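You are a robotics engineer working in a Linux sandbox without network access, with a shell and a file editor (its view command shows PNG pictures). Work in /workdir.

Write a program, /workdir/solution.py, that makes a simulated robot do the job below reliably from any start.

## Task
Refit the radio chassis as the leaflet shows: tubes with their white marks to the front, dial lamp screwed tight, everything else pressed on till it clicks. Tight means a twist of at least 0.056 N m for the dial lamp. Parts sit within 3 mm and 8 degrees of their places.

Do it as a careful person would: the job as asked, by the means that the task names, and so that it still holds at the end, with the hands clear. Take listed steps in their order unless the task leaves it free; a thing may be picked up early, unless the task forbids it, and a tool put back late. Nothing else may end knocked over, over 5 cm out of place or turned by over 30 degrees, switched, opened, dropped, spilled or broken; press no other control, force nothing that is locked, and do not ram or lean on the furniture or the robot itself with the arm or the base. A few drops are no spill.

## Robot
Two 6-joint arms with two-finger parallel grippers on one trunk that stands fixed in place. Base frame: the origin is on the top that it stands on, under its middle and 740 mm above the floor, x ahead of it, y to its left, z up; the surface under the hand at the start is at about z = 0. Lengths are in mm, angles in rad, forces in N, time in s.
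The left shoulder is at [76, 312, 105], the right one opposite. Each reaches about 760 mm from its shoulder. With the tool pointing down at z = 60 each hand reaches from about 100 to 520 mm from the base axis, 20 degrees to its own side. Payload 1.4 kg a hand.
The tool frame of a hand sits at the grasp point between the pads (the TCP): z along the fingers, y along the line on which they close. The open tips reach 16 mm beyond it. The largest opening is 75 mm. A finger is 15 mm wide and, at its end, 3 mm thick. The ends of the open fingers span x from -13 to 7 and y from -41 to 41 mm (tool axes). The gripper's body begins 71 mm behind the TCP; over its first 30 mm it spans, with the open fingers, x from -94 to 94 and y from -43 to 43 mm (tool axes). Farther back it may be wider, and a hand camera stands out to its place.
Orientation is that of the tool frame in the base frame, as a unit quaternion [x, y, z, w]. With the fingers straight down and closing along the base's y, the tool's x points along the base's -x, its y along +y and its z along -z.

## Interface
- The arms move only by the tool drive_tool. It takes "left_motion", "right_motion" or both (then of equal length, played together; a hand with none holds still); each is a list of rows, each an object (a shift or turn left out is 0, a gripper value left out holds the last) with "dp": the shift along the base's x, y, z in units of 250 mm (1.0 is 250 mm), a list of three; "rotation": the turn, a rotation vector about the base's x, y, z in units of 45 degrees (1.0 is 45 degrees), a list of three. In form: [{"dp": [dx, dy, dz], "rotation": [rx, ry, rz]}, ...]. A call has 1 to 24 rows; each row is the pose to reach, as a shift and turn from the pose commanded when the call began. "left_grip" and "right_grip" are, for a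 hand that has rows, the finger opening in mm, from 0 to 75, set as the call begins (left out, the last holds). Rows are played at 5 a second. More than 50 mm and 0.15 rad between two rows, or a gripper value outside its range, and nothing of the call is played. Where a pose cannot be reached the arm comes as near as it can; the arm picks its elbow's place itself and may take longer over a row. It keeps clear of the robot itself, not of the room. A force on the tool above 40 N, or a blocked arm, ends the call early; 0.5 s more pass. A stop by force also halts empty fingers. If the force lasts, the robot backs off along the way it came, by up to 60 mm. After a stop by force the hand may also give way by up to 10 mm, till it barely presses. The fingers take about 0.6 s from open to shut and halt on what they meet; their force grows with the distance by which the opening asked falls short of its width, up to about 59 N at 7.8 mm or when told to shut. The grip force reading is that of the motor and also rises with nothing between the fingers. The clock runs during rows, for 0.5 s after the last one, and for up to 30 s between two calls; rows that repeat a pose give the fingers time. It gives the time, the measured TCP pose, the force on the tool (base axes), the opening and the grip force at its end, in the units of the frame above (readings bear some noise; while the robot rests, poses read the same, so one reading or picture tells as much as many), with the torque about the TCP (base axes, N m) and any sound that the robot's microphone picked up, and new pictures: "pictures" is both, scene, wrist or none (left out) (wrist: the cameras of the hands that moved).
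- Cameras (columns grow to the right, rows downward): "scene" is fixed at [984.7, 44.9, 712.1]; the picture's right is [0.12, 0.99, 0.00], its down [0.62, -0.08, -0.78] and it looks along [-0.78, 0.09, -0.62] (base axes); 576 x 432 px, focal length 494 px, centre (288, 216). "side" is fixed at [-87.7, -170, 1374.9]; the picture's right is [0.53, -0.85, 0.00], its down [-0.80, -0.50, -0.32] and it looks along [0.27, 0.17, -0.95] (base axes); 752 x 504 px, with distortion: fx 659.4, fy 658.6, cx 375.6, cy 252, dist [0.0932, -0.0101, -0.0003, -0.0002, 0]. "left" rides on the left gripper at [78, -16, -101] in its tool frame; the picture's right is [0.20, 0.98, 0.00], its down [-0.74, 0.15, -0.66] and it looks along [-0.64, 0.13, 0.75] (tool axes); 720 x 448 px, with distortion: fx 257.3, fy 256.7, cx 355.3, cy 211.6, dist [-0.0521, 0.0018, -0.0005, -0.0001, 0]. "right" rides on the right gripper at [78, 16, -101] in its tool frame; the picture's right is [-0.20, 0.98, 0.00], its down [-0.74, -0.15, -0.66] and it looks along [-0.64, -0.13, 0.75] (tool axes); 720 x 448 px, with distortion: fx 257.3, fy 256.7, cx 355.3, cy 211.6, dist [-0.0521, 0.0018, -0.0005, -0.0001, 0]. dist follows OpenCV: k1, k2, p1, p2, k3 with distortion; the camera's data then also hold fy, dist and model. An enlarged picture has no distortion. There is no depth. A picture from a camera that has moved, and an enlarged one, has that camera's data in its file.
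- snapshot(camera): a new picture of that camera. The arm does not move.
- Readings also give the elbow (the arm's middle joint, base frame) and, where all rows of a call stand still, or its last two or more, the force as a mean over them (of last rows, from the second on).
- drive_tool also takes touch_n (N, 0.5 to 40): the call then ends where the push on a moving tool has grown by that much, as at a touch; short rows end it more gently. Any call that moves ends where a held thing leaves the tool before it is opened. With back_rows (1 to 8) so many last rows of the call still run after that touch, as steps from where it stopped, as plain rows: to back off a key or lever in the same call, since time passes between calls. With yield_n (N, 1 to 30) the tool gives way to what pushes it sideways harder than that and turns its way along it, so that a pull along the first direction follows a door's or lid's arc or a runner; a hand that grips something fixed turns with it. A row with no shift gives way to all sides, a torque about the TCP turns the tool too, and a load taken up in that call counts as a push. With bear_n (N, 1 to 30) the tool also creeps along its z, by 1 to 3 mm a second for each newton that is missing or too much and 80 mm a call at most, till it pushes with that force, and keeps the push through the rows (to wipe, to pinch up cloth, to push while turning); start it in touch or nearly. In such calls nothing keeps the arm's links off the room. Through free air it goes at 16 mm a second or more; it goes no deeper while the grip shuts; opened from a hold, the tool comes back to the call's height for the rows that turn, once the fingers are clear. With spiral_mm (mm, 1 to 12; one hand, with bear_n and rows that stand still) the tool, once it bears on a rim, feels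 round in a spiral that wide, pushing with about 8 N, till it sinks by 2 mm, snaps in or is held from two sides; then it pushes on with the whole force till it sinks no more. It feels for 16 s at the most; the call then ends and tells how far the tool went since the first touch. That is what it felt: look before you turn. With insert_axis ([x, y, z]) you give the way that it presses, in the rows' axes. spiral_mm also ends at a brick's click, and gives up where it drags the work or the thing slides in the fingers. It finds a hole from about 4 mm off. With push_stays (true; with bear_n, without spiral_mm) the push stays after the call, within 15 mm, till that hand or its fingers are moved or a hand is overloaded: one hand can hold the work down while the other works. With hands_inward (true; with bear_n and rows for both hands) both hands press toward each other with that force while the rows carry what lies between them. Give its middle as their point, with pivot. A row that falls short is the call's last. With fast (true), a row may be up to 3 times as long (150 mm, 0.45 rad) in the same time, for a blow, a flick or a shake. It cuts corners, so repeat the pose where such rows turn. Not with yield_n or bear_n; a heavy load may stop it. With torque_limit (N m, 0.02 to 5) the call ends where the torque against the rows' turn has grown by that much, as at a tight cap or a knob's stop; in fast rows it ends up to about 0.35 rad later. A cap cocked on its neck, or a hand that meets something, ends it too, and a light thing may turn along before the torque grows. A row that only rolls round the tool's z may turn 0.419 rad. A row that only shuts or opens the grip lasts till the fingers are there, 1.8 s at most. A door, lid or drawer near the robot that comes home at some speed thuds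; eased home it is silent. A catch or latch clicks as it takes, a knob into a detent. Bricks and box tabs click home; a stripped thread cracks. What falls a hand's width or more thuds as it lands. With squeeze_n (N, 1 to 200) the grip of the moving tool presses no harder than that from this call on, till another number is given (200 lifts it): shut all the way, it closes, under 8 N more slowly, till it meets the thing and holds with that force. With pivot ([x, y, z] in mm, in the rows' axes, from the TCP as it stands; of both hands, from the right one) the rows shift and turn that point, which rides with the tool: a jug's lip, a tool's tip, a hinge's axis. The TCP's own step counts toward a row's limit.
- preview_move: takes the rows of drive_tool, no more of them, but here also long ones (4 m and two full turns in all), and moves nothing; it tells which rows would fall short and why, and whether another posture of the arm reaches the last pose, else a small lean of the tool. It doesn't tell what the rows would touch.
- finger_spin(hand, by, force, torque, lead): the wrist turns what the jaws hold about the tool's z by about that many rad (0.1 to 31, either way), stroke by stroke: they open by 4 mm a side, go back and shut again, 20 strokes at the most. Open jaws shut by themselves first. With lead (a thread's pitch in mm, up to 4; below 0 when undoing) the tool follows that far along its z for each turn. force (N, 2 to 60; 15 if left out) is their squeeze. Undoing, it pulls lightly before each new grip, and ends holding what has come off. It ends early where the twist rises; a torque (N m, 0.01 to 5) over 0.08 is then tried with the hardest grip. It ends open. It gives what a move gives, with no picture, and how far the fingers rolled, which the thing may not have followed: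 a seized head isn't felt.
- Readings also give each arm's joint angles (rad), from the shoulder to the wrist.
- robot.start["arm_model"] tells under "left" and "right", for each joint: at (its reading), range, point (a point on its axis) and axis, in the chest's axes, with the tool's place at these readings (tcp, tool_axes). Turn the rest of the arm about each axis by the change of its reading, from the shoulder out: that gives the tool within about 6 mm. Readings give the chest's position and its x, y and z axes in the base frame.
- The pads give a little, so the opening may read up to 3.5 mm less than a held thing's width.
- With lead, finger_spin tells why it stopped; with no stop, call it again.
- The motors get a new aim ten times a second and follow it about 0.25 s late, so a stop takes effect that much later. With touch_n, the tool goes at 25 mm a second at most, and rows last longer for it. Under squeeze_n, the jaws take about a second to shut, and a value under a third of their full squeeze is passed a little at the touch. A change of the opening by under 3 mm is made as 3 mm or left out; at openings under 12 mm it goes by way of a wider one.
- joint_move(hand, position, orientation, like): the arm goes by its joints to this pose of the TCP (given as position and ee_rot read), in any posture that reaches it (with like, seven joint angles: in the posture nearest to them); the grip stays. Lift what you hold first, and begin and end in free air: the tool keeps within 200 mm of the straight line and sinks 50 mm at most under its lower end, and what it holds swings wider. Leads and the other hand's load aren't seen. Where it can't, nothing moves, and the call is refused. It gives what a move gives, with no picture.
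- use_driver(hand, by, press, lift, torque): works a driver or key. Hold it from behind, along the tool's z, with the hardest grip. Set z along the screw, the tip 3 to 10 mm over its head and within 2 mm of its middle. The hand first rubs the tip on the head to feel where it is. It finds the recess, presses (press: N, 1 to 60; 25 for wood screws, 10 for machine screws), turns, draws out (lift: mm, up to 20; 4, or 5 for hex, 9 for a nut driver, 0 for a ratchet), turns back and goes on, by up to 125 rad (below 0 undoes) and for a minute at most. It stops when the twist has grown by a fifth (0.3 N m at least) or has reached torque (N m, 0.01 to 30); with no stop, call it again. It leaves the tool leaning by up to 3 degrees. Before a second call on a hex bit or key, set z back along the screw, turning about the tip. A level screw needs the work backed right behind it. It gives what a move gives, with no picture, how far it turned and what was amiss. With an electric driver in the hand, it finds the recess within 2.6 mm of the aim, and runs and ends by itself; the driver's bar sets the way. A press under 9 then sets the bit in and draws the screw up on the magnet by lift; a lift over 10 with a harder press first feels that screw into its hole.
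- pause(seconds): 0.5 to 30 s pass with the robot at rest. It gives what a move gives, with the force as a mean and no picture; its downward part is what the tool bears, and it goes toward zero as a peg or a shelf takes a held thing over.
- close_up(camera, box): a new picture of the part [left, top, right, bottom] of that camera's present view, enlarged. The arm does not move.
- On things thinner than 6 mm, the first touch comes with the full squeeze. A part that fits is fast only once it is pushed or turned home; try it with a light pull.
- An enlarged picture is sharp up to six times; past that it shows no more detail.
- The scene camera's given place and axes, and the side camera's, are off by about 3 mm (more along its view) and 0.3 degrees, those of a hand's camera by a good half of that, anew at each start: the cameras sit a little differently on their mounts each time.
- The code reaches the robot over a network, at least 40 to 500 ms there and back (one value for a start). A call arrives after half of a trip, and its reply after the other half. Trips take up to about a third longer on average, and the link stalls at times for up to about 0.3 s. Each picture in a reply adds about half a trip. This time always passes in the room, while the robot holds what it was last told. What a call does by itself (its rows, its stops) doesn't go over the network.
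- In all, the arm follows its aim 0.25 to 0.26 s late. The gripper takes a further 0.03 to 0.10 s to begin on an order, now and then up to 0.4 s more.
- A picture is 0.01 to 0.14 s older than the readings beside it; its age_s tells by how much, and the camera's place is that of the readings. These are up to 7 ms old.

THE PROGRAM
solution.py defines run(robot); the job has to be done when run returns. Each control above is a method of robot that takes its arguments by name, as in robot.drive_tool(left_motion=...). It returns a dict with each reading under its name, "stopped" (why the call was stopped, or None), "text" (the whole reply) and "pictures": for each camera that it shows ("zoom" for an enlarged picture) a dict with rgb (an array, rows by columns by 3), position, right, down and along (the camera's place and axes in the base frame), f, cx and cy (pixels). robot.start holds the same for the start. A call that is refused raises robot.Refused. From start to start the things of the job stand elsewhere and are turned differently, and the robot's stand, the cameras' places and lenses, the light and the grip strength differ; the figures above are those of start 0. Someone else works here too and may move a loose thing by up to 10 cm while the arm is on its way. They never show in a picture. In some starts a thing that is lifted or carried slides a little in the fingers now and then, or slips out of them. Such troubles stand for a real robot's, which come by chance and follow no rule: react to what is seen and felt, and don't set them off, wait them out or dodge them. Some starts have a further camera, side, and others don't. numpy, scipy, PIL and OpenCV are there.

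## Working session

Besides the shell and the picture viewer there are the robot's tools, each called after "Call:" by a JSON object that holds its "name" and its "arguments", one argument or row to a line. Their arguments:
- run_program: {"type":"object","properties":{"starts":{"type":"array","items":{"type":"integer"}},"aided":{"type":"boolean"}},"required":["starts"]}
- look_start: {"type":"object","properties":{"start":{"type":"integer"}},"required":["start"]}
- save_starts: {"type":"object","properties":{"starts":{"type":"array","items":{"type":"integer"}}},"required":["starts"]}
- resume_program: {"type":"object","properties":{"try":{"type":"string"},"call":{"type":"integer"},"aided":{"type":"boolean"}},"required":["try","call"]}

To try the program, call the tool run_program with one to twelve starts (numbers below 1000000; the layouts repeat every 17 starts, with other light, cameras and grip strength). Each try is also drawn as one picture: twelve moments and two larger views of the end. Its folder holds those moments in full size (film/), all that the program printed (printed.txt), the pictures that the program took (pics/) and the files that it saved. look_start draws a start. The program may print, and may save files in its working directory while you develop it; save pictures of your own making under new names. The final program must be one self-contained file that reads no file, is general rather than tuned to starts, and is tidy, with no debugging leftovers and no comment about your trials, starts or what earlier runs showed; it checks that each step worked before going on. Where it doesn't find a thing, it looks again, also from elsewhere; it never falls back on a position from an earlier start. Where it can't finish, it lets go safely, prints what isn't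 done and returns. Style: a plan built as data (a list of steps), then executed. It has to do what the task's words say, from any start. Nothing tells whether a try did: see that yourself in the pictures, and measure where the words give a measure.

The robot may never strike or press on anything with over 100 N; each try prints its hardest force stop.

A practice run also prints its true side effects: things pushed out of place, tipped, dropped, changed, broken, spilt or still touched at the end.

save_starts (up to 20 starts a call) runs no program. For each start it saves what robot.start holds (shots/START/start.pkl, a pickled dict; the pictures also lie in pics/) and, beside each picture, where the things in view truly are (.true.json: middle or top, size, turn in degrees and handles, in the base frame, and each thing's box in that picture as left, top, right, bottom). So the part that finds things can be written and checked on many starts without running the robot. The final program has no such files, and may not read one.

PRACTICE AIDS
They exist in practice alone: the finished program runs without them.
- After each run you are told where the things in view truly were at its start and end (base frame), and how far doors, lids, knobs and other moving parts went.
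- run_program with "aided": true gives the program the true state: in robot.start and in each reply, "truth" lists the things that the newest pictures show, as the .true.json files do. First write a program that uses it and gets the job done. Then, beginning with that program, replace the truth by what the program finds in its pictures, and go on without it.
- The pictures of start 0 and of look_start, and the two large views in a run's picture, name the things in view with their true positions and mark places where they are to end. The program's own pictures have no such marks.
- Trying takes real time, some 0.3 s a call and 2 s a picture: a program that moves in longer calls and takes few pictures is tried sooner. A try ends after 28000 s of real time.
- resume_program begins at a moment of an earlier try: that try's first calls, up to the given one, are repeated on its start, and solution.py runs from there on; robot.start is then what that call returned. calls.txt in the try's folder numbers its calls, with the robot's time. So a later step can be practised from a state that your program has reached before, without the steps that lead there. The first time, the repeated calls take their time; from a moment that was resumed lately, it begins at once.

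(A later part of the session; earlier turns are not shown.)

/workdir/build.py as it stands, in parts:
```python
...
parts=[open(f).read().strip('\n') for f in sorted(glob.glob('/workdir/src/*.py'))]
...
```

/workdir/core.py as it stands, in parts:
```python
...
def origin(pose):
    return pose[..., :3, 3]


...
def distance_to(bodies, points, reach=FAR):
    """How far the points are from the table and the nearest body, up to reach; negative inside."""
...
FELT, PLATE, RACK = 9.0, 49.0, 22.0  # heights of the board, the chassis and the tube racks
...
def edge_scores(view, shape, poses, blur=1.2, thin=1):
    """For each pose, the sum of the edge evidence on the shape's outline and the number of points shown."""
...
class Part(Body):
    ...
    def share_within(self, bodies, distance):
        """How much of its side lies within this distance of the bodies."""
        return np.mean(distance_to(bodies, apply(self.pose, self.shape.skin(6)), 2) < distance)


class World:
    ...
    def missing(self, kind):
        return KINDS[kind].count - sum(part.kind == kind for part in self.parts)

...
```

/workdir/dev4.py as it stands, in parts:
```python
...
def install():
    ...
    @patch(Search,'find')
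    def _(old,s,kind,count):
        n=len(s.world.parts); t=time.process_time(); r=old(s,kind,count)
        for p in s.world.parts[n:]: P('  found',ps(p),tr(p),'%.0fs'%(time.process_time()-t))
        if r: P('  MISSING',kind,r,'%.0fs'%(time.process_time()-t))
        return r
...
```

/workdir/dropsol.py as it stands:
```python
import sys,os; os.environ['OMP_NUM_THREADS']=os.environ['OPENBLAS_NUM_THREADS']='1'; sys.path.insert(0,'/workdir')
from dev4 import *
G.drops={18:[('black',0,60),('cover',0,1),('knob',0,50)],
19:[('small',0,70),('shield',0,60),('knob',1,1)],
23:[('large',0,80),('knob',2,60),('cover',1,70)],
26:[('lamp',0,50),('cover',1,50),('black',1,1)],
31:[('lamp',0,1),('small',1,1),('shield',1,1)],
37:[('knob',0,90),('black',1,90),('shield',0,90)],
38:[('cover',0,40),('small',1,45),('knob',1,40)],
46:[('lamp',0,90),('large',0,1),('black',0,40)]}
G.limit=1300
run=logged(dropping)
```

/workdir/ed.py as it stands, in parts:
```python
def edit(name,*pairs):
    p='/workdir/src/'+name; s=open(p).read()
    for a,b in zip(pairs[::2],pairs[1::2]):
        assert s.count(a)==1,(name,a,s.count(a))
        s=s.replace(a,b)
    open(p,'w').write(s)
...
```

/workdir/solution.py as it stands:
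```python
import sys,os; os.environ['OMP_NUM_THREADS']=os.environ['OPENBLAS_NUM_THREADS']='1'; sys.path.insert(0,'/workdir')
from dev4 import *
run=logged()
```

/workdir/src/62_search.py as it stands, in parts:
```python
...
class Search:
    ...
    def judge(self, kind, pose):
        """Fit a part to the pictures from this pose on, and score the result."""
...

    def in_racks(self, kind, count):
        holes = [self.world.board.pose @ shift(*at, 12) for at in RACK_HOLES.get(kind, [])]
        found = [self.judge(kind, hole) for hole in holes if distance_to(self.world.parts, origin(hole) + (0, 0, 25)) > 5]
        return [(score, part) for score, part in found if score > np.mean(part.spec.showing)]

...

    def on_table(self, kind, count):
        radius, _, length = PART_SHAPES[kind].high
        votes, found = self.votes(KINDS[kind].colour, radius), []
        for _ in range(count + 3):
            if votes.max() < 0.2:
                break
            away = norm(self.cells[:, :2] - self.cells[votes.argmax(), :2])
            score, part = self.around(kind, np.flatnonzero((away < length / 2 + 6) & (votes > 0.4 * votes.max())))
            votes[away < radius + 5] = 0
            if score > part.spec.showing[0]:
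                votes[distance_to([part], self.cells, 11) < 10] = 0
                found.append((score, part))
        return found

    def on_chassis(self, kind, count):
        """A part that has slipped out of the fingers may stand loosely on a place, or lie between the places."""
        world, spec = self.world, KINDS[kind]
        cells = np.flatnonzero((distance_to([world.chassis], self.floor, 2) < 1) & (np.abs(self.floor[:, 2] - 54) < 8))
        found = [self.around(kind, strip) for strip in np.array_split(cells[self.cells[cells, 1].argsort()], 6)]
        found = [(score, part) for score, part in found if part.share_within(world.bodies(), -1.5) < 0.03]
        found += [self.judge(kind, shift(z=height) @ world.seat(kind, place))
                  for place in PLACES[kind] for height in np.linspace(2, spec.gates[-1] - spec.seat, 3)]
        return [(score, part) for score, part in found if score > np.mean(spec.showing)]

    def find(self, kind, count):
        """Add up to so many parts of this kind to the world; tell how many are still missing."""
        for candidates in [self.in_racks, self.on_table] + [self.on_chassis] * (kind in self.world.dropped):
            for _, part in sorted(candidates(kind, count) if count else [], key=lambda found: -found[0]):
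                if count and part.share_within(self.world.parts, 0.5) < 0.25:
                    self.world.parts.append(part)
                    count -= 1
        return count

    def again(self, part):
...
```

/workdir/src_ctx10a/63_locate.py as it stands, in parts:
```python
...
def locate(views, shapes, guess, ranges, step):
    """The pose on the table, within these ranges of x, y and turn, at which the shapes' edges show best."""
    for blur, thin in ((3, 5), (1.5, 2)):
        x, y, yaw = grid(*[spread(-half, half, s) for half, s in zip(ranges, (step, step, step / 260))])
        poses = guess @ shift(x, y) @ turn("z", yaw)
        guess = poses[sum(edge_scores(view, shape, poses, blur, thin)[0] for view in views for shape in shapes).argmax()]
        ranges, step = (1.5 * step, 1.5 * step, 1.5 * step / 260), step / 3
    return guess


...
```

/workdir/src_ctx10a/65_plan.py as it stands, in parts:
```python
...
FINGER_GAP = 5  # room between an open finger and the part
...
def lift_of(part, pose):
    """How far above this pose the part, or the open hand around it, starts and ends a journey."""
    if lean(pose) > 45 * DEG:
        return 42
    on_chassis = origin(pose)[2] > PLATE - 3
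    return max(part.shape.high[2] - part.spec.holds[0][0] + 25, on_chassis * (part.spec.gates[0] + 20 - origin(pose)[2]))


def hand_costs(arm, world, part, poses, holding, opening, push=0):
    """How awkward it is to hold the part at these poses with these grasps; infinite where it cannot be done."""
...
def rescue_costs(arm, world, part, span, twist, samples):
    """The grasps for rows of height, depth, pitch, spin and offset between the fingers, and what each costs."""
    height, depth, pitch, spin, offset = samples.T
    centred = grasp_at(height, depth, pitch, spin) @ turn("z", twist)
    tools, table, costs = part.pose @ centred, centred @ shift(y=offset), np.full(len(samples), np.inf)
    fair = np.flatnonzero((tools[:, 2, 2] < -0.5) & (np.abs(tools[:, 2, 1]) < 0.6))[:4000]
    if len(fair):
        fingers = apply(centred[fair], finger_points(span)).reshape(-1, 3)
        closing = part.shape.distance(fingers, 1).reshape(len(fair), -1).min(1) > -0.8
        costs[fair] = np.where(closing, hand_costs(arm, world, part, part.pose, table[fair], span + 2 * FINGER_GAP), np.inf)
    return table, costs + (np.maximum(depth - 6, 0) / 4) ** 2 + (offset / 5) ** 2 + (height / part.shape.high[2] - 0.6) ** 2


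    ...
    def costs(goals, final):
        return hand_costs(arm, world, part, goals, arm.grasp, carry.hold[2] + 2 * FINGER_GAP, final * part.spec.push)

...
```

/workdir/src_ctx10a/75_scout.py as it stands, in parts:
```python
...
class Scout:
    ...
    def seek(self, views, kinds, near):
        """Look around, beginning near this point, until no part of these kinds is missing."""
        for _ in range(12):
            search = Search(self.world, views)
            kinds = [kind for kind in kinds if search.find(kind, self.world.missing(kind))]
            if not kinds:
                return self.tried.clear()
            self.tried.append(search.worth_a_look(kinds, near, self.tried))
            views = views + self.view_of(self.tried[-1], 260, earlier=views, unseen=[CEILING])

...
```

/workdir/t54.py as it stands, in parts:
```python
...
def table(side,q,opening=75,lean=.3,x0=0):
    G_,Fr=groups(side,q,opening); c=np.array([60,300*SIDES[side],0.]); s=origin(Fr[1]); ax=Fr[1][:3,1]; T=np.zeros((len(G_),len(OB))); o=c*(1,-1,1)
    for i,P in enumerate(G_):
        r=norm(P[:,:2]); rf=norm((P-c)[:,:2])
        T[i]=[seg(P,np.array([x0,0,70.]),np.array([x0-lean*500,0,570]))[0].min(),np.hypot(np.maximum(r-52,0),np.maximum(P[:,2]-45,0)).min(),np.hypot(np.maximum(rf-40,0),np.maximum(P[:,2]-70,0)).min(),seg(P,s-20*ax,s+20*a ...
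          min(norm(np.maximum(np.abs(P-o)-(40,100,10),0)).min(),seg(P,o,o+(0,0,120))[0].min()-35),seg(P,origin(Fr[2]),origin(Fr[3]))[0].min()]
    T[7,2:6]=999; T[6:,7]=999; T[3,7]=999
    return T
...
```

```bash
cd /workdir; cat > /tmp/e1.py <<'E'
from ed import *
edit('62_search.py','''        found = [self.judge(kind, hole) for hole in holes if distance_to(self.world.parts, origin(hole) + (0, 0, 25)) > 5]
''','''        empty = [hole for hole in holes if distance_to(self.world.parts, origin(hole) + (0, 0, 25)) > 5]
        found = [self.judge(kind, hole) for hole in empty]
''','def in_racks(self, kind, count):','def in_racks(self, kind):','def on_chassis(self, kind, count):','def on_chassis(self, kind):',
'''    def on_table(self, kind, count):''','''    def on_table(self, kind):''','for _ in range(count + 3):','for _ in range(self.world.missing(kind) + 3):',
'''    def find(self, kind, count):
        """Add up to so many parts of this kind to the world; tell how many are still missing."""
        for candidates in [self.in_racks, self.on_table] + [self.on_chassis] * (kind in self.world.dropped):
            for _, part in sorted(candidates(kind, count) if count else [], key=lambda found: -found[0]):
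                if count and part.share_within(self.world.parts, 0.5) < 0.25:
                    self.world.parts.append(part)
                    count -= 1
        return count
''','''    def find(self, kind):
        """Add the missing parts of this kind to the world; tell how many are still missing."""
        world = self.world
        for candidates in [self.in_racks, self.on_table] + [self.on_chassis] * (kind in world.dropped):
            for _, part in sorted(candidates(kind) if world.missing(kind) else [], key=lambda found: -found[0]):
                if world.missing(kind) and part.share_within(world.parts, 0.5) < 0.25:
                    world.parts.append(part)
        return world.missing(kind)
''')
edit('75_scout.py','search.find(kind, self.world.missing(kind))','search.find(kind)')
edit('63_locate.py','''        guess = poses[sum(edge_scores(view, shape, poses, blur, thin)[0] for view in views for shape in shapes).argmax()]
''','''        scores = sum(edge_scores(view, shape, poses, blur, thin)[0] for view in views for shape in shapes)
        guess = poses[scores.argmax()]
''')
edit('65_plan.py','''    on_chassis = origin(pose)[2] > PLATE - 3
    return max(part.shape.high[2] - part.spec.holds[0][0] + 25, on_chassis * (part.spec.gates[0] + 20 - origin(pose)[2]))
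''','''    z = origin(pose)[2]
    return max(part.shape.high[2] - part.spec.holds[0][0] + 25, (z > PLATE - 3) * (part.spec.gates[0] + 20 - z))
''','''        costs[fair] = np.where(closing, hand_costs(arm, world, part, part.pose, table[fair], span + 2 * FINGER_GAP), np.inf)
    return table, costs + (np.maximum(depth - 6, 0) / 4) ** 2 + (offset / 5) ** 2 + (height / part.shape.high[2] - 0.6) ** 2
''','''        costs[fair] = hand_costs(arm, world, part, part.pose, table[fair], span + 2 * FINGER_GAP)
        costs[fair[~closing]] = np.inf
    costs += (np.maximum(depth - 6, 0) / 4) ** 2 + (offset / 5) ** 2 + (height / part.shape.high[2] - 0.6) ** 2
    return table, costs
''')
E
PYTHONPATH=. python3 /tmp/e1.py; sed -i 's/def _(old,s,kind,count):/def _(old,s,kind):/; s/r=old(s,kind,count)/r=old(s,kind)/' dev4.py; grep -n "\.find(" t*.py dev*.py | head; python3 build.py x; awk 'length>120' solution.py; head -20 solution.py; cat t47.py | head -30
```

```text
t37.py:12:    miss={k:s.find(k,n) for k,n in COUNT.items()}; out=[]
t47.py:26:    miss={k:s.find(k,KINDS[k].count) for k in KINDS}
t49.py:7:    miss={k:s.find(k,KINDS[k].count) for k in KINDS}
"""Refit the radio chassis: dial lamp, five tubes, two coil covers, two shields, three knobs.

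Lengths are in mm, angles in rad, forces in N.  Poses are 4 x 4 matrices in the base frame.
"""
from collections import namedtuple
from contextlib import suppress
from copy import copy
from functools import lru_cache
from itertools import product

import cv2
import numpy as np
from scipy import ndimage
from scipy.spatial.transform import Rotation

DEG = np.pi / 180


# ---------------------------------------------------------------- geometry

"scores of all candidates, true or false"
from dev4 import *
from dev3 import survey_world
import sys
def data(run):
    if run.startswith('012'): V,w=survey_world(int(run.split('start')[1]))
    else:
        E=entries('runs/'+run); n=next(i for i,e in enumerate(E) if e['parts']); w=reworld(E[n]); w.parts=[]; V=[review(e) for e in E[:n]]
    return V,w
if __name__=='__main__':
  for run in sys.argv[1:]:
    V,w=data(run); T=layout_truth(int(run.split('start')[1])%17); ch=next(t for t in T if 'chassis' in t['name'])
    off=np.r_[np.array(ch['centre'][:2])-origin(w.chassis.pose)[:2],0]; s=Search(w,V); out=[]
    old=Search.around
    def around(self,kind,cells):
        sc,p=old(self,kind,cells); rec(sc,p,'t'); return sc,p
    def rec(sc,p,tag):
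        if not sc: return
        t=min((t for t in T if p.kind in t['name']),key=lambda t:norm(np.array(t['centre'])-off-p.middle)); d=norm(np.array(t['centre'])-off-p.middle)
        l=lean(p.pose)/DEG; bad=d>7 or min(abs(l-t['tilt']),abs(180-l-t['tilt']) if t['tilt']>45 else 999)>20
        out.append('%s%s %.2f%s'%(p.kind[:3],'R'*(tag=='r'),sc,'!(d%.0f l%.0f/%d)'%(d,l,t['tilt']) if bad else ''))
    Search.around=around; oldr=Search.in_racks
    def racks(self,k,c):
        r=oldr(self,k,c); [rec(*x,'r') for x in r]; return r
    Search.in_racks=racks
    miss={k:s.find(k,KINDS[k].count) for k in KINDS}
    Search.around=old; Search.in_racks=oldr
    print(run[-7:],' '.join(out),'MISS',{k:v for k,v in miss.items() if v},flush=True)
```

```bash
cd /workdir; sed -i 's/s.find(k,KINDS\[k\].count)/s.find(k)/; s/def racks(self,k,c)/def racks(self,k)/; s/oldr(self,k,c)/oldr(self,k)/' t47.py; time python3 t47.py 026_start119 026_start130; cat t20.py | head -30; time timeout 300 python3 t20.py 11 2>&1 | cut -c1-140 | tail -8
```

```text
tart119 cov 1.16 cov 1.14 shi 1.05 shi 0.98 shi 0.77!(d440 l90/89) larR 0.72 smaR 0.76 smaR 0.74 blaR 1.02 blaR 1.01 kno 1.06 kno 1.04 kno 0.87 kno 0.66!(d370 l32/0) kno 0.44!(d149 l176/0) lam 0.72!(d338 l92/85) lam 1.18 lam 0.63!(d512 l84/85) MISS {}
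tart130 cov 1.04 cov 1.10 shi 1.12 shi 1.07 larR 0.69 smaR 0.74 smaR 0.71 blaR 1.00 blaR 1.03 kno 1.07 kno 1.02 kno 0.99 kno 0.74!(d498 l15/0) kno 0.41!(d403 l75/0) kno 0.37!(d223 l178/0) lam 1.10 lam 0.67!(d457 l83/84) lam 0.65!(d266 l92/84) lam 0.54!(d400 l96/84) MISS {}
from dev2 import STEPS
from dev4 import *
for L in map(int,sys.argv[1:]):
    f=Fitter(FakeRobot(load_start(L))); w=f.world=reworld(pickle.load(open('worlds/%d.pkl'%L,'rb'))); arms=f.arms
    o='L%-2d'%L; t00=time.time()
    for p in w.parts: p.keyed=bool(p.spec.mark)
    def move(c,p):
        global o
        if c.goal is None:
            T=p.pose@c.grasp; print('   L%d rescue'%L,ps(p),c.arm.side,'hold',np.round(c.hold,1),'aside %.1f'%apply(inverse(c.grasp),np.array([0,0,c.hold[0]]))[1],'tool z',T[:3,2],'y',T[:3,1],'gap %.1f'%c.arm.clearance(c.arm.solve(T)[0][None],w.bodies(p),c.hold[2]+10)[0],'cost %.1f'%c.cost); o+='*'
            c.arm.load,c.arm.grasp=p,c.grasp; c=replan_carry(arms,w,c); c.arm.load=None
        if '-v' in os.environ.get('V',''): print('%-6s'%p.kind,describe(c,p))
        p.pose=c.goal; o+=c.arm.side[0] if lean(c.goal)<.5 else c.arm.side[0].upper(); return c.final
    for p in w.parts:
        if w.may_roll_off(p): c=f.plan(p,w.seat(p.kind,PLACES[p.kind][0]),False); o+=' (%s %.1f'%(p.kind[:2],c.cost); move(c,p); o+=')'
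    for kind,at in STEPS:
        seat=w.seat(kind,at); t0=time.time()
        c,p=min([(f.plan(p,seat),p) for p in w.loose(kind)],key=lambda o:o[0].cost)
        o+=' %s %.1f'%(kind[:2],c.cost)
        for i in range(5):
            if np.isinf(c.cost): print('   NO PLAN',ps(p),p.pose[:3,2]); break
            if move(c,p): break
            c=f.plan(p,seat)
        p.pose=seat; p.fitted=True
        if kind=='lamp': c,sa=plan_twist(arms,w,p); o+=' tw %.1f%s%d'%(c.cost,c.arm.side[0],round(sa/DEG))
    print(o,'t%.0f'%(time.time()-t00),flush=True)
   L11 rescue lamp@[300. 365.  17.] lean 85 left hold [ 3.5 11.8  9.5] aside 0.2 tool z [ 0.  0. -1.] y [1.  0.3 0. ] gap 2.1 cost 15.5
L11 la 15.5*Ll tw 2.1l180 bl 0.1l bl 0.3l sm 0.1l sm 0.1l la 0.1l co 5.4ll co 5.9rr sh 3.2r sh 10.7Rrl kn 1.7l kn 1.3r kn 1.9r t13
real	0m25.610s
user	0m25.571s
sys	0m0.396s

real	0m14.420s
user	0m14.870s
sys	0m0.262s
```

```bash
cd /workdir; cp solution.py final_v1.py; python3 -c "
for s in range(1003,1020): print(s,s%17,end=' | ')"
```

```text
1003 0 | 1004 1 | 1005 2 | 1006 3 | 1007 4 | 1008 5 | 1009 6 | 1010 7 | 1011 8 | 1012 9 | 1013 10 | 1014 11 | 1015 12 | 1016 13 | 1017 14 | 1018 15 | 1019 16 | 
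```

Call:
{"name": "run_program", "arguments": {
  "starts": [1003,1005,1006,1007,1009,1010,1011,1013,1014,1015,1018,1019]
}}

```text
start 1003: the program ran to its end; ended at 1491 s after 816 calls; force stops 0; side effects: none; picture: runs/027_start1003/film.png
truly, at the start (base frame, mm): radio chassis middle [330.0, 128.0, 57.0], turned -86.0 degrees; large glass tube middle [382.0, 497.0, 67.0], turned -88.0 degrees; small glass tube middle [385.0, 432.0, 53.0], turned -68.0 degrees; small glass tube middle [387.0, 368.0, 53.0], turned -103.0 degrees; black metal tube middle [307.0, 495.0, 44.0], turned -113.0 degrees; black metal tube middle [310.0, 430.0, 44.0], turned -78.0 degrees; silver tube shield middle [202.0, -103.0, 28.0], turned 85.0 degrees; silver tube shield middle [403.0, -254.0, 29.0], turned 79.0 degrees; copper coil cover middle [506.0, 66.0, 18.0], turned 6.0 degrees; copper coil cover middle [357.0, -179.0, 27.0], turned -25.0 degrees; cream knob middle [421.0, -144.0, 19.0], turned -178.0 degrees; cream knob middle [186.0, -289.0, 13.0], turned 97.0 degrees; cream knob middle [235.0, -230.0, 19.0], turned 77.0 degrees; dial lamp middle [266.0, 408.0, 17.0], turned 30.0 degrees; brown felt board middle [321.0, 125.0, 13.0], turned -88.0 degrees; radio leaflet middle [617.0, 8.0, 133.0], turned -93.0 degrees
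truly, at the end (base frame, mm): radio chassis middle [330.0, 128.0, 57.0], turned -86.0 degrees; large glass tube middle [382.0, 204.0, 105.0], turned -86.0 degrees; small glass tube middle [386.0, 144.0, 91.0], turned -86.0 degrees; small glass tube middle [329.0, 3.0, 91.0], turned -86.0 degrees; black metal tube middle [394.0, 34.0, 82.0], turned -86.0 degrees; black metal tube middle [296.0, 266.0, 82.0], turned -86.0 degrees; silver tube shield middle [330.0, 3.0, 94.0], turned 139.0 degrees; silver tube shield middle [387.0, 144.0, 94.0], turned -57.0 degrees; copper coil cover middle [397.0, -20.0, 80.0], turned -9.0 degrees; copper coil cover middle [390.0, 88.0, 80.0], turned -58.0 degrees; cream knob middle [260.0, 119.0, 75.0], turned -150.0 degrees; cream knob middle [265.0, 49.0, 75.0], turned -124.0 degrees; cream knob middle [256.0, 189.0, 75.0], turned 37.0 degrees; dial lamp middle [312.0, 212.0, 75.0], turned 168.0 degrees; brown felt board middle [321.0, 125.0, 13.0], turned -88.0 degrees
Setback in 'press on knob 3 of 3': a pose was out of reach.
The radio is refitted.

start 1005: the program ran to its end; ended at 1328 s after 732 calls; force stops 0; side effects: none; picture: runs/027_start1005/film.png
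truly, at the start (base frame, mm): radio chassis middle [367.0, 138.0, 57.0], turned -91.0 degrees; large glass tube middle [439.0, 506.0, 67.0], turned -91.0 degrees; small glass tube middle [437.0, 441.0, 53.0], turned -71.0 degrees; small glass tube middle [436.0, 376.0, 53.0], turned -106.0 degrees; black metal tube middle [364.0, 508.0, 44.0], turned -116.0 degrees; black metal tube middle [362.0, 443.0, 44.0], turned -81.0 degrees; silver tube shield middle [375.0, -220.0, 29.0], turned 108.0 degrees; silver tube shield middle [450.0, -273.0, 28.0], turned 150.0 degrees; copper coil cover middle [425.0, -94.0, 27.0], turned 126.0 degrees; copper coil cover middle [225.0, -81.0, 27.0], turned 69.0 degrees; cream knob middle [273.0, -274.0, 19.0], turned 101.0 degrees; cream knob middle [170.0, -181.0, 10.0], turned 56.0 degrees; cream knob middle [237.0, -208.0, 19.0], turned 177.0 degrees; dial lamp middle [287.0, 420.0, 33.0], turned -91.0 degrees; brown felt board middle [355.0, 138.0, 13.0], turned -91.0 degrees; radio leaflet middle [618.0, 159.0, 133.0], turned -93.0 degrees
truly, at the end (base frame, mm): radio chassis middle [367.0, 138.0, 57.0], turned -91.0 degrees; large glass tube middle [426.0, 209.0, 105.0], turned -92.0 degrees; small glass tube middle [424.0, 149.0, 91.0], turned -91.0 degrees; small glass tube middle [354.0, 14.0, 92.0], turned -91.0 degrees; black metal tube middle [421.0, 39.0, 82.0], turned -92.0 degrees; black metal tube middle [345.0, 279.0, 82.0], turned -92.0 degrees; silver tube shield middle [355.0, 13.0, 94.0], turned 28.0 degrees; silver tube shield middle [425.0, 149.0, 94.0], turned 163.0 degrees; copper coil cover middle [421.0, -15.0, 80.0], turned 20.0 degrees; copper coil cover middle [423.0, 93.0, 80.0], turned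 -152.0 degrees; cream knob middle [296.0, 135.0, 75.0], turned -179.0 degrees; cream knob middle [298.0, 205.0, 75.0], turned 81.0 degrees; cream knob middle [295.0, 65.0, 75.0], turned 172.0 degrees; dial lamp middle [357.0, 224.0, 75.0], turned 135.0 degrees; brown felt board middle [355.0, 138.0, 13.0], turned -91.0 degrees
The radio is refitted.

start 1006: the program ran to its end; ended at 1110 s after 677 calls; force stops 0; side effects: none; picture: runs/027_start1006/film.png
truly, at the start (base frame, mm): radio chassis middle [352.0, 130.0, 57.0], turned -90.0 degrees; large glass tube middle [415.0, 500.0, 67.0], turned -90.0 degrees; small glass tube middle [415.0, 435.0, 53.0], turned -70.0 degrees; small glass tube middle [415.0, 370.0, 53.0], turned -105.0 degrees; black metal tube middle [340.0, 500.0, 44.0], turned -115.0 degrees; black metal tube middle [340.0, 435.0, 44.0], turned -80.0 degrees; silver tube shield middle [346.0, -98.0, 29.0], turned -1.0 degrees; silver tube shield middle [598.0, -127.0, 20.0], turned -177.0 degrees; copper coil cover middle [398.0, -268.0, 27.0], turned -45.0 degrees; copper coil cover middle [296.0, -213.0, 27.0], turned -39.0 degrees; cream knob middle [200.0, -98.0, 16.0], turned -153.0 degrees; cream knob middle [259.0, -278.0, 19.0], turned 46.0 degrees; cream knob middle [215.0, -200.0, 19.0], turned -133.0 degrees; dial lamp middle [265.0, 410.0, 33.0], turned -90.0 degrees; brown felt board middle [340.0, 130.0, 13.0], turned -90.0 degrees
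truly, at the end (base frame, mm): radio chassis middle [352.0, 130.0, 57.0], turned -90.0 degrees; large glass tube middle [411.0, 202.0, 105.0], turned -90.0 degrees; small glass tube middle [410.0, 142.0, 91.0], turned -90.0 degrees; small glass tube middle [343.0, 5.0, 91.0], turned -90.0 degrees; black metal tube middle [410.0, 32.0, 82.0], turned -90.0 degrees; black metal tube middle [329.0, 270.0, 82.0], turned -90.0 degrees; silver tube shield middle [344.0, 5.0, 94.0], turned -179.0 degrees; silver tube shield middle [410.0, 142.0, 94.0], turned -60.0 degrees; copper coil cover middle [410.0, 86.0, 80.0], turned 155.0 degrees; copper coil cover middle [410.0, -22.0, 80.0], turned -89.0 degrees; cream knob middle [282.0, 195.0, 75.0], turned 23.0 degrees; cream knob middle [282.0, 55.0, 75.0], turned -8.0 degrees; cream knob middle [282.0, 125.0, 75.0], turned -65.0 degrees; dial lamp middle [340.0, 215.0, 75.0], turned -89.0 degrees
The radio is refitted.

start 1007: the program ran to its end; ended at 1269 s after 721 calls; force stops 0; side effects: none; picture: runs/027_start1007/film.png
truly, at the start (base frame, mm): radio chassis middle [302.0, 130.0, 57.0], turned -90.0 degrees; large glass tube middle [365.0, 500.0, 67.0], turned -90.0 degrees; small glass tube middle [365.0, 435.0, 53.0], turned -70.0 degrees; small glass tube middle [365.0, 370.0, 53.0], turned -105.0 degrees; black metal tube middle [290.0, 500.0, 44.0], turned -115.0 degrees; black metal tube middle [290.0, 435.0, 44.0], turned -80.0 degrees; silver tube shield middle [428.0, -83.0, 27.0], turned 50.0 degrees; silver tube shield middle [346.0, -270.0, 29.0], turned -16.0 degrees; copper coil cover middle [421.0, -224.0, 27.0], turned 135.0 degrees; copper coil cover middle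 [358.0, -95.0, 27.0], turned 39.0 degrees; cream knob middle [190.0, -120.0, 19.0], turned 160.0 degrees; cream knob middle [186.0, -253.0, 19.0], turned 86.0 degrees; cream knob middle [78.0, -150.0, 10.0], turned 4.0 degrees; dial lamp middle [215.0, 410.0, 33.0], turned -90.0 degrees; brown felt board middle [290.0, 130.0, 13.0], turned -90.0 degrees
truly, at the end (base frame, mm): radio chassis middle [302.0, 130.0, 57.0], turned -90.0 degrees; large glass tube middle [361.0, 203.0, 105.0], turned -90.0 degrees; small glass tube middle [359.0, 143.0, 91.0], turned -90.0 degrees; small glass tube middle [294.0, 5.0, 91.0], turned -90.0 degrees; black metal tube middle [360.0, 32.0, 82.0], turned -90.0 degrees; black metal tube middle [277.0, 270.0, 82.0], turned -90.0 degrees; silver tube shield middle [360.0, 142.0, 94.0], turned -165.0 degrees; silver tube shield middle [294.0, 5.0, 94.0], turned -44.0 degrees; copper coil cover middle [360.0, 86.0, 80.0], turned -105.0 degrees; copper coil cover middle [360.0, -22.0, 80.0], turned 44.0 degrees; cream knob middle [232.0, 195.0, 75.0], turned 130.0 degrees; cream knob middle [232.0, 125.0, 75.0], turned 176.0 degrees; cream knob middle [232.0, 55.0, 75.0], turned -27.0 degrees; dial lamp middle [290.0, 215.0, 75.0], turned 135.0 degrees; brown felt board middle [290.0, 130.0, 13.0], turned -90.0 degrees
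Setback in 'press on knob 3 of 3': there is no free path.
Setback in 'press on knob 3 of 3': there is no free path.
The radio is refitted.

start 1009: the program ran to its end; ended at 1097 s after 686 calls; force stops 0; side effects: none; picture: runs/027_start1009/film.png
truly, at the start (base frame, mm): radio chassis middle [364.0, 84.0, 57.0], turned -89.0 degrees; large glass tube middle [421.0, 455.0, 67.0], turned -89.0 degrees; small glass tube middle [422.0, 390.0, 53.0], turned -69.0 degrees; small glass tube middle [423.0, 325.0, 53.0], turned -104.0 degrees; black metal tube middle [346.0, 453.0, 44.0], turned -114.0 degrees; black metal tube middle [347.0, 388.0, 44.0], turned -79.0 degrees; silver tube shield middle [239.0, -43.0, 28.0], turned 18.0 degrees; silver tube shield middle [354.0, -245.0, 29.0], turned -126.0 degrees; copper coil cover middle [500.0, -207.0, 24.0], turned 54.0 degrees; copper coil cover middle [285.0, -186.0, 27.0], turned -151.0 degrees; cream knob middle [403.0, -292.0, 19.0], turned 131.0 degrees; cream knob middle [234.0, -291.0, 19.0], turned -146.0 degrees; cream knob middle [239.0, -197.0, 19.0], turned 105.0 degrees; dial lamp middle [272.0, 362.0, 33.0], turned -89.0 degrees; brown felt board middle [352.0, 84.0, 13.0], turned -89.0 degrees; radio leaflet middle [615.0, 103.0, 133.0], turned -91.0 degrees
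truly, at the end (base frame, mm): radio chassis middle [364.0, 84.0, 57.0], turned -89.0 degrees; large glass tube middle [420.0, 157.0, 105.0], turned -89.0 degrees; small glass tube middle [421.0, 97.0, 91.0], turned -89.0 degrees; small glass tube middle [358.0, -41.0, 91.0], turned -89.0 degrees; black metal tube middle [338.0, 223.0, 82.0], turned -89.0 degrees; black metal tube middle [424.0, -13.0, 82.0], turned -89.0 degrees; silver tube shield middle [359.0, -41.0, 94.0], turned -45.0 degrees; silver tube shield middle [422.0, 97.0, 94.0], turned -119.0 degrees; copper coil cover middle [423.0, 41.0, 80.0], turned -60.0 degrees; copper coil cover middle [425.0, -67.0, 80.0], turned 72.0 degrees; cream knob middle [296.0, 8.0, 75.0], turned -170.0 degrees; cream knob middle [294.0, 78.0, 75.0], turned -100.0 degrees; cream knob middle [293.0, 148.0, 75.0], turned 142.0 degrees; dial lamp middle [351.0, 169.0, 75.0], turned -89.0 degrees
The radio is refitted.

start 1010: the program ran to its end; ended at 1238 s after 692 calls; force stops 0; side effects: none; picture: runs/027_start1010/film.png
truly, at the start (base frame, mm): radio chassis middle [355.0, 34.0, 57.0], turned -91.0 degrees; large glass tube middle [424.0, 402.0, 67.0], turned -91.0 degrees; small glass tube middle [423.0, 337.0, 53.0], turned -71.0 degrees; small glass tube middle [422.0, 272.0, 53.0], turned -106.0 degrees; black metal tube middle [349.0, 404.0, 44.0], turned -116.0 degrees; black metal tube middle [348.0, 339.0, 44.0], turned -81.0 degrees; silver tube shield middle [386.0, -379.0, 28.0], turned 2.0 degrees; silver tube shield middle [453.0, -299.0, 29.0], turned 50.0 degrees; copper coil cover middle [345.0, -209.0, 27.0], turned 113.0 degrees; copper coil cover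 middle [203.0, -396.0, 24.0], turned -138.0 degrees; cream knob middle [349.0, -307.0, 19.0], turned 101.0 degrees; cream knob middle [199.0, -263.0, 16.0], turned -11.0 degrees; cream knob middle [261.0, -330.0, 19.0], turned -91.0 degrees; dial lamp middle [273.0, 315.0, 33.0], turned -91.0 degrees; brown felt board middle [343.0, 34.0, 13.0], turned -91.0 degrees; radio leaflet middle [620.0, -21.0, 133.0], turned -91.0 degrees
truly, at the end (base frame, mm): radio chassis middle [355.0, 34.0, 57.0], turned -91.0 degrees; large glass tube middle [415.0, 104.0, 105.0], turned -91.0 degrees; small glass tube middle [412.0, 45.0, 91.0], turned -91.0 degrees; small glass tube middle [344.0, -91.0, 91.0], turned -91.0 degrees; black metal tube middle [333.0, 174.0, 82.0], turned -91.0 degrees; black metal tube middle [410.0, -65.0, 82.0], turned -91.0 degrees; silver tube shield middle [345.0, -91.0, 94.0], turned -92.0 degrees; silver tube shield middle [413.0, 45.0, 94.0], turned -14.0 degrees; copper coil cover middle [410.0, -119.0, 80.0], turned 137.0 degrees; copper coil cover middle [412.0, -11.0, 80.0], turned -17.0 degrees; cream knob middle [285.0, 30.0, 75.0], turned -102.0 degrees; cream knob middle [284.0, -40.0, 75.0], turned 167.0 degrees; cream knob middle [286.0, 100.0, 75.0], turned -111.0 degrees; dial lamp middle [345.0, 119.0, 75.0], turned -61.0 degrees
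The radio is refitted.

start 1011: the program ran to its end; ended at 1496 s after 807 calls; force stops 1, the hardest at 40 N; side effects: none; picture: runs/027_start1011/film.png
truly, at the start (base frame, mm): radio chassis middle [352.0, -70.0, 57.0], turned -90.0 degrees; large glass tube middle [415.0, 300.0, 67.0], turned -90.0 degrees; small glass tube middle [415.0, 235.0, 53.0], turned -70.0 degrees; small glass tube middle [415.0, 170.0, 53.0], turned -105.0 degrees; black metal tube middle [340.0, 300.0, 44.0], turned -115.0 degrees; black metal tube middle [340.0, 235.0, 44.0], turned -80.0 degrees; silver tube shield middle [605.0, -403.0, 20.0], turned 24.0 degrees; silver tube shield middle [219.0, -241.0, 29.0], turned 26.0 degrees; copper coil cover middle [308.0, -511.0, 18.0], turned -81.0 degrees; copper coil cover middle [461.0, -322.0, 27.0], turned 23.0 degrees; cream knob middle [281.0, -290.0, 19.0], turned 38.0 degrees; cream knob middle [202.0, -389.0, 16.0], turned 110.0 degrees; cream knob middle [130.0, -437.0, 10.0], turned 0.0 degrees; dial lamp middle [265.0, 210.0, 33.0], turned -90.0 degrees; brown felt board middle [340.0, -70.0, 13.0], turned -90.0 degrees; radio leaflet middle [608.0, -23.0, 133.0], turned -88.0 degrees
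truly, at the end (base frame, mm): radio chassis middle [352.0, -70.0, 57.0], turned -90.0 degrees; large glass tube middle [409.0, 2.0, 105.0], turned -90.0 degrees; small glass tube middle [410.0, -58.0, 91.0], turned -90.0 degrees; small glass tube middle [343.0, -195.0, 91.0], turned -90.0 degrees; black metal tube middle [327.0, 70.0, 82.0], turned -90.0 degrees; black metal tube middle [409.0, -168.0, 82.0], turned -90.0 degrees; silver tube shield middle [410.0, -58.0, 94.0], turned 74.0 degrees; silver tube shield middle [344.0, -195.0, 94.0], turned 122.0 degrees; copper coil cover middle [410.0, -114.0, 80.0], turned -125.0 degrees; copper coil cover middle [410.0, -222.0, 80.0], turned -112.0 degrees; cream knob middle [282.0, -75.0, 75.0], turned 53.0 degrees; cream knob middle [282.0, -145.0, 75.0], turned -68.0 degrees; cream knob middle [282.0, -5.0, 75.0], turned 25.0 degrees; dial lamp middle [340.0, 15.0, 75.0], turned -169.0 degrees
The radio is refitted.

start 1013: the program ran to its end; ended at 1300 s after 736 calls; force stops 0; side effects: none; picture: runs/027_start1013/film.png
truly, at the start (base frame, mm): radio chassis middle [357.0, 149.0, 57.0], turned -90.0 degrees; large glass tube middle [421.0, 519.0, 67.0], turned -90.0 degrees; small glass tube middle [421.0, 454.0, 53.0], turned -70.0 degrees; small glass tube middle [421.0, 389.0, 53.0], turned -105.0 degrees; black metal tube middle [346.0, 519.0, 44.0], turned -115.0 degrees; black metal tube middle [346.0, 454.0, 44.0], turned -80.0 degrees; silver tube shield middle [473.0, -249.0, 28.0], turned -108.0 degrees; silver tube shield middle [278.0, -96.0, 29.0], turned -56.0 degrees; copper coil cover middle [214.0, -66.0, 27.0], turned -107.0 degrees; copper coil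 cover middle [368.0, -220.0, 27.0], turned 119.0 degrees; cream knob middle [203.0, 209.0, 15.0], turned 124.0 degrees; cream knob middle [135.0, -209.0, 10.0], turned 26.0 degrees; cream knob middle [243.0, -215.0, 19.0], turned -19.0 degrees; dial lamp middle [302.0, 436.0, 17.0], turned -158.0 degrees; brown felt board middle [345.0, 149.0, 13.0], turned -90.0 degrees; radio leaflet middle [611.0, 93.0, 133.0], turned -89.0 degrees
truly, at the end (base frame, mm): radio chassis middle [357.0, 149.0, 57.0], turned -90.0 degrees; large glass tube middle [415.0, 221.0, 105.0], turned -90.0 degrees; small glass tube middle [414.0, 161.0, 91.0], turned -90.0 degrees; small glass tube middle [349.0, 24.0, 91.0], turned -90.0 degrees; black metal tube middle [415.0, 51.0, 82.0], turned -90.0 degrees; black metal tube middle [333.0, 289.0, 82.0], turned -90.0 degrees; silver tube shield middle [349.0, 24.0, 94.0], turned -75.0 degrees; silver tube shield middle [415.0, 161.0, 94.0], turned -62.0 degrees; copper coil cover middle [415.0, -3.0, 80.0], turned -86.0 degrees; copper coil cover middle [415.0, 105.0, 80.0], turned 55.0 degrees; cream knob middle [287.0, 214.0, 75.0], turned -55.0 degrees; cream knob middle [287.0, 74.0, 75.0], turned -174.0 degrees; cream knob middle [287.0, 144.0, 75.0], turned -93.0 degrees; dial lamp middle [345.0, 234.0, 75.0], turned -11.0 degrees; brown felt board middle [345.0, 149.0, 13.0], turned -90.0 degrees
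Setback in 'take parts that could roll away off the board's edge': stopped in row 6 (right hand): the held thing left the tool; the commanded pose is now the measured one.
Setback in 'put the dial lamp into its holder': the dial lamp is not where it was.
The radio is refitted.

start 1014: the program ran to its end; ended at 1453 s after 814 calls; force stops 0; side effects: none; picture: runs/027_start1014/film.png
truly, at the start (base frame, mm): radio chassis middle [361.0, 100.0, 57.0], turned -90.0 degrees; large glass tube middle [421.0, 471.0, 67.0], turned -90.0 degrees; small glass tube middle [421.0, 406.0, 53.0], turned -70.0 degrees; small glass tube middle [422.0, 341.0, 53.0], turned -105.0 degrees; black metal tube middle [346.0, 470.0, 44.0], turned -115.0 degrees; black metal tube middle [346.0, 405.0, 44.0], turned -80.0 degrees; silver tube shield middle [475.0, -137.0, 28.0], turned 77.0 degrees; silver tube shield middle [265.0, -126.0, 29.0], turned 145.0 degrees; copper coil cover middle [428.0, -263.0, 27.0], turned 102.0 degrees; copper coil cover middle [221.0, 37.0, 27.0], turned 64.0 degrees; cream knob middle [351.0, -133.0, 19.0], turned -139.0 degrees; cream knob middle [149.0, -241.0, 10.0], turned -8.0 degrees; cream knob middle [118.0, -180.0, 10.0], turned 61.0 degrees; dial lamp middle [302.0, 360.0, 17.0], turned -142.0 degrees; brown felt board middle [349.0, 100.0, 13.0], turned -90.0 degrees; radio leaflet middle [613.0, 152.0, 133.0], turned -87.0 degrees
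truly, at the end (base frame, mm): radio chassis middle [361.0, 101.0, 57.0], turned -90.0 degrees; large glass tube middle [418.0, 173.0, 105.0], turned -90.0 degrees; small glass tube middle [418.0, 113.0, 91.0], turned -90.0 degrees; small glass tube middle [354.0, -24.0, 91.0], turned -90.0 degrees; black metal tube middle [419.0, 3.0, 82.0], turned -90.0 degrees; black metal tube middle [335.0, 241.0, 82.0], turned -90.0 degrees; silver tube shield middle [354.0, -24.0, 94.0], turned -116.0 degrees; silver tube shield middle [419.0, 113.0, 94.0], turned -11.0 degrees; copper coil cover middle [419.0, 57.0, 80.0], turned 4.0 degrees; copper coil cover middle [420.0, -51.0, 80.0], turned 57.0 degrees; cream knob middle [291.0, 95.0, 75.0], turned -177.0 degrees; cream knob middle [291.0, 25.0, 75.0], turned 172.0 degrees; cream knob middle [290.0, 165.0, 75.0], turned 76.0 degrees; dial lamp middle [348.0, 186.0, 75.0], turned 166.0 degrees
The radio is refitted.

start 1015: the program ran to its end; ended at 1479 s after 751 calls; force stops 0; side effects: none; picture: runs/027_start1015/film.png
truly, at the start (base frame, mm): radio chassis middle [297.0, 185.0, 57.0], turned -88.0 degrees; large glass tube middle [365.0, 550.0, 67.0], turned -90.0 degrees; small glass tube middle [365.0, 485.0, 53.0], turned -70.0 degrees; small glass tube middle [365.0, 420.0, 53.0], turned -105.0 degrees; black metal tube middle [290.0, 550.0, 44.0], turned -115.0 degrees; black metal tube middle [290.0, 485.0, 44.0], turned -80.0 degrees; silver tube shield middle [171.0, -32.0, 29.0], turned 146.0 degrees; silver tube shield middle [305.0, -215.0, 29.0], turned -77.0 degrees; copper coil cover middle [163.0, 53.0, 27.0], turned 17.0 degrees; copper coil cover middle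 [374.0, -86.0, 27.0], turned 23.0 degrees; cream knob middle [273.0, -44.0, 19.0], turned -126.0 degrees; cream knob middle [213.0, -212.0, 19.0], turned 170.0 degrees; cream knob middle [59.0, -142.0, 10.0], turned -119.0 degrees; dial lamp middle [215.0, 460.0, 33.0], turned -90.0 degrees; brown felt board middle [290.0, 180.0, 13.0], turned -90.0 degrees; radio leaflet middle [572.0, 110.0, 133.0], turned -90.0 degrees
truly, at the end (base frame, mm): radio chassis middle [297.0, 184.0, 57.0], turned -88.0 degrees; large glass tube middle [353.0, 258.0, 105.0], turned -88.0 degrees; small glass tube middle [355.0, 198.0, 91.0], turned -88.0 degrees; small glass tube middle [293.0, 59.0, 91.0], turned -88.0 degrees; black metal tube middle [358.0, 88.0, 82.0], turned -88.0 degrees; black metal tube middle [268.0, 324.0, 82.0], turned -88.0 degrees; silver tube shield middle [355.0, 198.0, 94.0], turned -12.0 degrees; silver tube shield middle [294.0, 59.0, 94.0], turned -43.0 degrees; copper coil cover middle [357.0, 142.0, 80.0], turned -57.0 degrees; copper coil cover middle [360.0, 34.0, 80.0], turned -59.0 degrees; cream knob middle [225.0, 247.0, 75.0], turned -36.0 degrees; cream knob middle [230.0, 107.0, 75.0], turned 67.0 degrees; cream knob middle [228.0, 177.0, 75.0], turned -138.0 degrees; dial lamp middle [283.0, 269.0, 75.0], turned -88.0 degrees; brown felt board middle [290.0, 180.0, 13.0], turned -90.0 degrees
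Setback in 'press on knob 2 of 3': there is no free path.
The radio is refitted.

start 1018: the simulator could not run this start; take another

start 1019: the program ran to its end; ended at 1289 s after 727 calls; force stops 0; side effects: none; picture: runs/027_start1019/film.png
truly, at the start (base frame, mm): radio chassis middle [369.0, 42.0, 57.0], turned -90.0 degrees; large glass tube middle [431.0, 412.0, 67.0], turned -90.0 degrees; small glass tube middle [431.0, 347.0, 53.0], turned -70.0 degrees; small glass tube middle [431.0, 282.0, 53.0], turned -105.0 degrees; black metal tube middle [356.0, 412.0, 44.0], turned -115.0 degrees; black metal tube middle [356.0, 347.0, 44.0], turned -80.0 degrees; silver tube shield middle [422.0, -210.0, 29.0], turned 30.0 degrees; silver tube shield middle [452.0, -348.0, 29.0], turned 16.0 degrees; copper coil cover middle [344.0, -210.0, 27.0], turned -26.0 degrees; copper coil cover middle [260.0, -199.0, 27.0], turned 84.0 degrees; cream knob middle [384.0, -357.0, 19.0], turned 69.0 degrees; cream knob middle [148.0, -280.0, 10.0], turned -6.0 degrees; cream knob middle [203.0, -373.0, 10.0], turned 32.0 degrees; dial lamp middle [281.0, 322.0, 33.0], turned -90.0 degrees; brown felt board middle [357.0, 42.0, 13.0], turned -90.0 degrees; radio leaflet middle [612.0, -31.0, 133.0], turned -88.0 degrees
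truly, at the end (base frame, mm): radio chassis middle [369.0, 42.0, 57.0], turned -90.0 degrees; large glass tube middle [427.0, 114.0, 105.0], turned -90.0 degrees; small glass tube middle [426.0, 54.0, 91.0], turned -90.0 degrees; small glass tube middle [361.0, -83.0, 92.0], turned -90.0 degrees; black metal tube middle [345.0, 182.0, 82.0], turned -90.0 degrees; black metal tube middle [427.0, -56.0, 82.0], turned -90.0 degrees; silver tube shield middle [427.0, 54.0, 94.0], turned 163.0 degrees; silver tube shield middle [361.0, -83.0, 94.0], turned -150.0 degrees; copper coil cover middle [427.0, -110.0, 80.0], turned -77.0 degrees; copper coil cover middle [427.0, -2.0, 80.0], turned 66.0 degrees; cream knob middle [299.0, 37.0, 75.0], turned 115.0 degrees; cream knob middle [299.0, -33.0, 75.0], turned -9.0 degrees; cream knob middle [299.0, 107.0, 75.0], turned -143.0 degrees; dial lamp middle [357.0, 127.0, 75.0], turned -60.0 degrees
The radio is refitted.
```

View /workdir/runs/027_start1013/film.png

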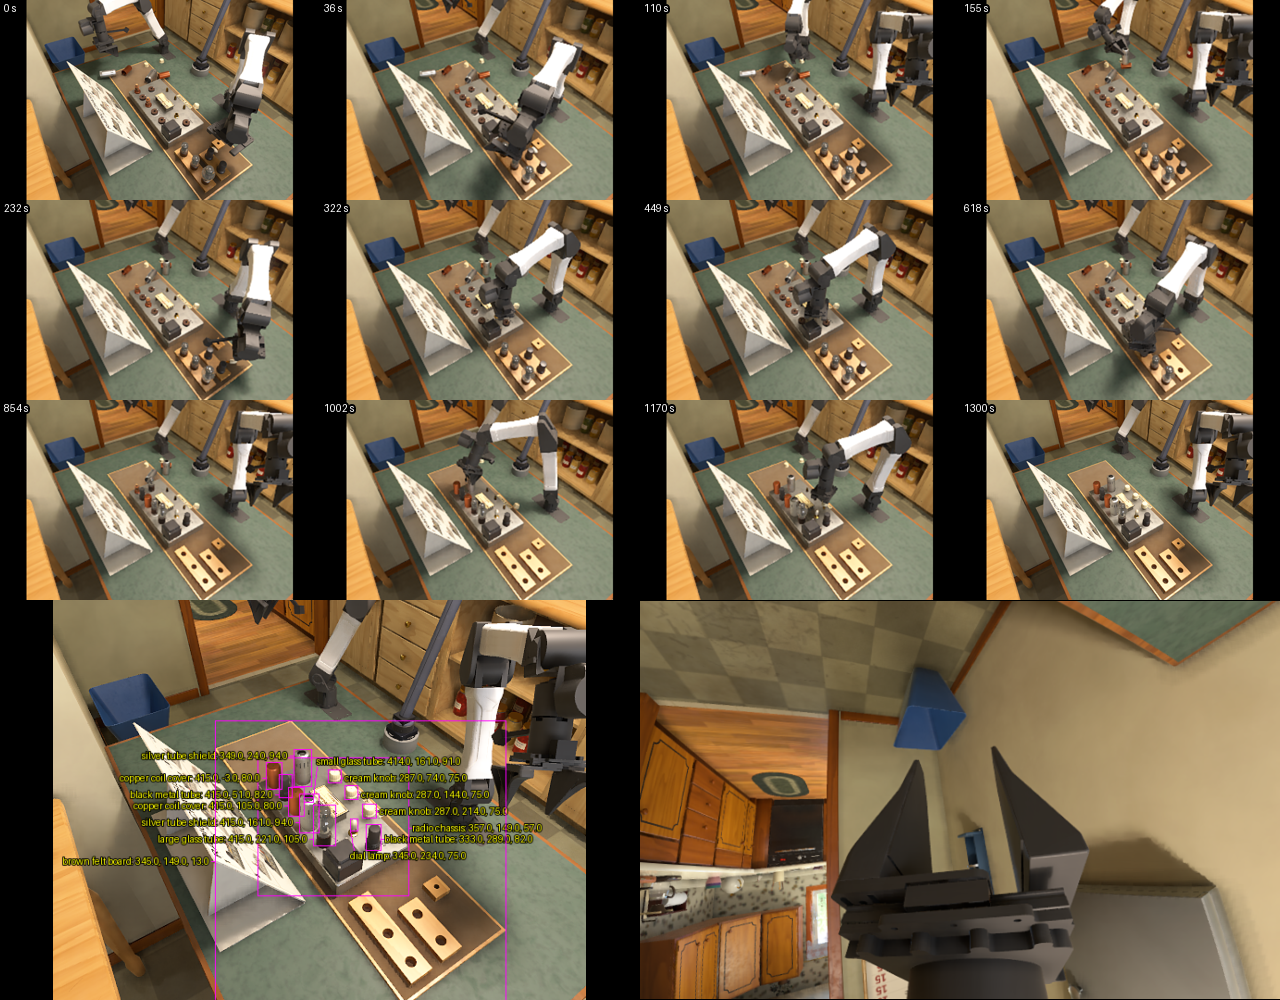

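```bash
cd /workdir; ls runs/027_start1013 runs/027_start1013/film; ls runs/027_start1013/pics | wc -l; head -c 1500 runs/027_start1013/calls.txt
```

```text
runs/027_start1013:
calls.txt
film
film.png
pics
printed.txt
solution.py

runs/027_start1013/film:
00_0s.png
01_36s.png
02_110s.png
03_155s.png
04_232s.png
05_322s.png
06_449s.png
07_618s.png
08_854s.png
09_1002s.png
10_1170s.png
11_1300s.png
444
1 4.3 s drive_tool
2 7.6 s drive_tool
3 7.8 s snapshot
4 13.3 s snapshot
5 22.7 s drive_tool
6 22.9 s snapshot
7 26.0 s drive_tool
8 26.2 s snapshot
9 30.1 s drive_tool
10 30.2 s snapshot
11 32.5 s drive_tool
12 32.7 s snapshot
13 35.6 s drive_tool
14 35.8 s snapshot
15 40.3 s drive_tool
16 44.2 s drive_tool
17 44.3 s snapshot
18 47.7 s drive_tool
19 47.9 s snapshot
20 54.3 s drive_tool
21 54.5 s snapshot
22 58.9 s drive_tool
23 59.1 s snapshot
24 62.6 s drive_tool
25 62.8 s snapshot
26 66.6 s drive_tool
27 66.8 s snapshot
28 70.1 s drive_tool
29 70.3 s snapshot
30 95.9 s drive_tool
31 96.1 s snapshot
32 100.0 s drive_tool
33 100.2 s snapshot
34 109.9 s drive_tool
35 114.6 s drive_tool
36 115.5 s joint_move
37 115.6 s snapshot
38 118.0 s drive_tool
39 118.2 s snapshot
40 120.2 s drive_tool
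41 120.3 s snapshot
42 122.2 s drive_tool
43 123.0 s joint_move
44 123.9 s joint_move
45 125.2 s drive_tool
46 126.9 s drive_tool
47 129.9 s drive_tool
48 130.0 s snapshot
49 132.7 s drive_tool
50 132.9 s snapshot
51 139.8 s drive_tool
52 142.1 s drive_tool
53 142.9 s joint_move
54 143.1 s snapshot
55 145.6 s drive_tool
56 145.7 s snapshot
57 147.2 s drive_tool
58 147.3 s snapshot
59 149.3 s drive_tool
60 155.1 s drive_tool
61 156.3 s drive_tool
62 156.5 s snapshot
63 158.0 s joint_move
64 159.9 s drive_tool
65 160.1 s snapshot
66 162.5 s drive_tool
67 164.2 s drive_tool
68 165.8 s drive_tool
69 166.0 s snapshot
70 167.5 s drive_tool
71 169.5 s drive_tool
72 176.2 s drive_tool
73 178.5 s dr
```

```bash
cd /workdir; ls v | head -80; ls runs/002_*/pics runs/004_*/pics | head -40
```

```text
a.png
a604.png
a608.png
b.png
c.png
cases.png
g.pkl
held.png
keep.png
label.png
left.png
m1.png
m2.png
o1.txt
o2.txt
poses.pkl
right.png
rings.png
rings_black.png
rings_cover.png
rings_lamp.png
rings_shield.png
top.png
wrist.png
runs/002_start0/pics:
000_left.json
000_left.png
000_right.json
000_right.png
000_scene.json
000_scene.png
000_side.json
000_side.png
001_zoom.json
001_zoom.png
002_zoom.json
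002_zoom.png
003_zoom.json
003_zoom.png
004_zoom.json
004_zoom.png
005_zoom.json
005_zoom.png
006_zoom.json
006_zoom.png
007_zoom.json
007_zoom.png
008_zoom.json
008_zoom.png
009_zoom.json
009_zoom.png
010_zoom.json
010_zoom.png
011_zoom.json
011_zoom.png
012_zoom.json
012_zoom.png
013_zoom.json
013_zoom.png
014_zoom.json
014_zoom.png
015_zoom.json
015_zoom.png
```

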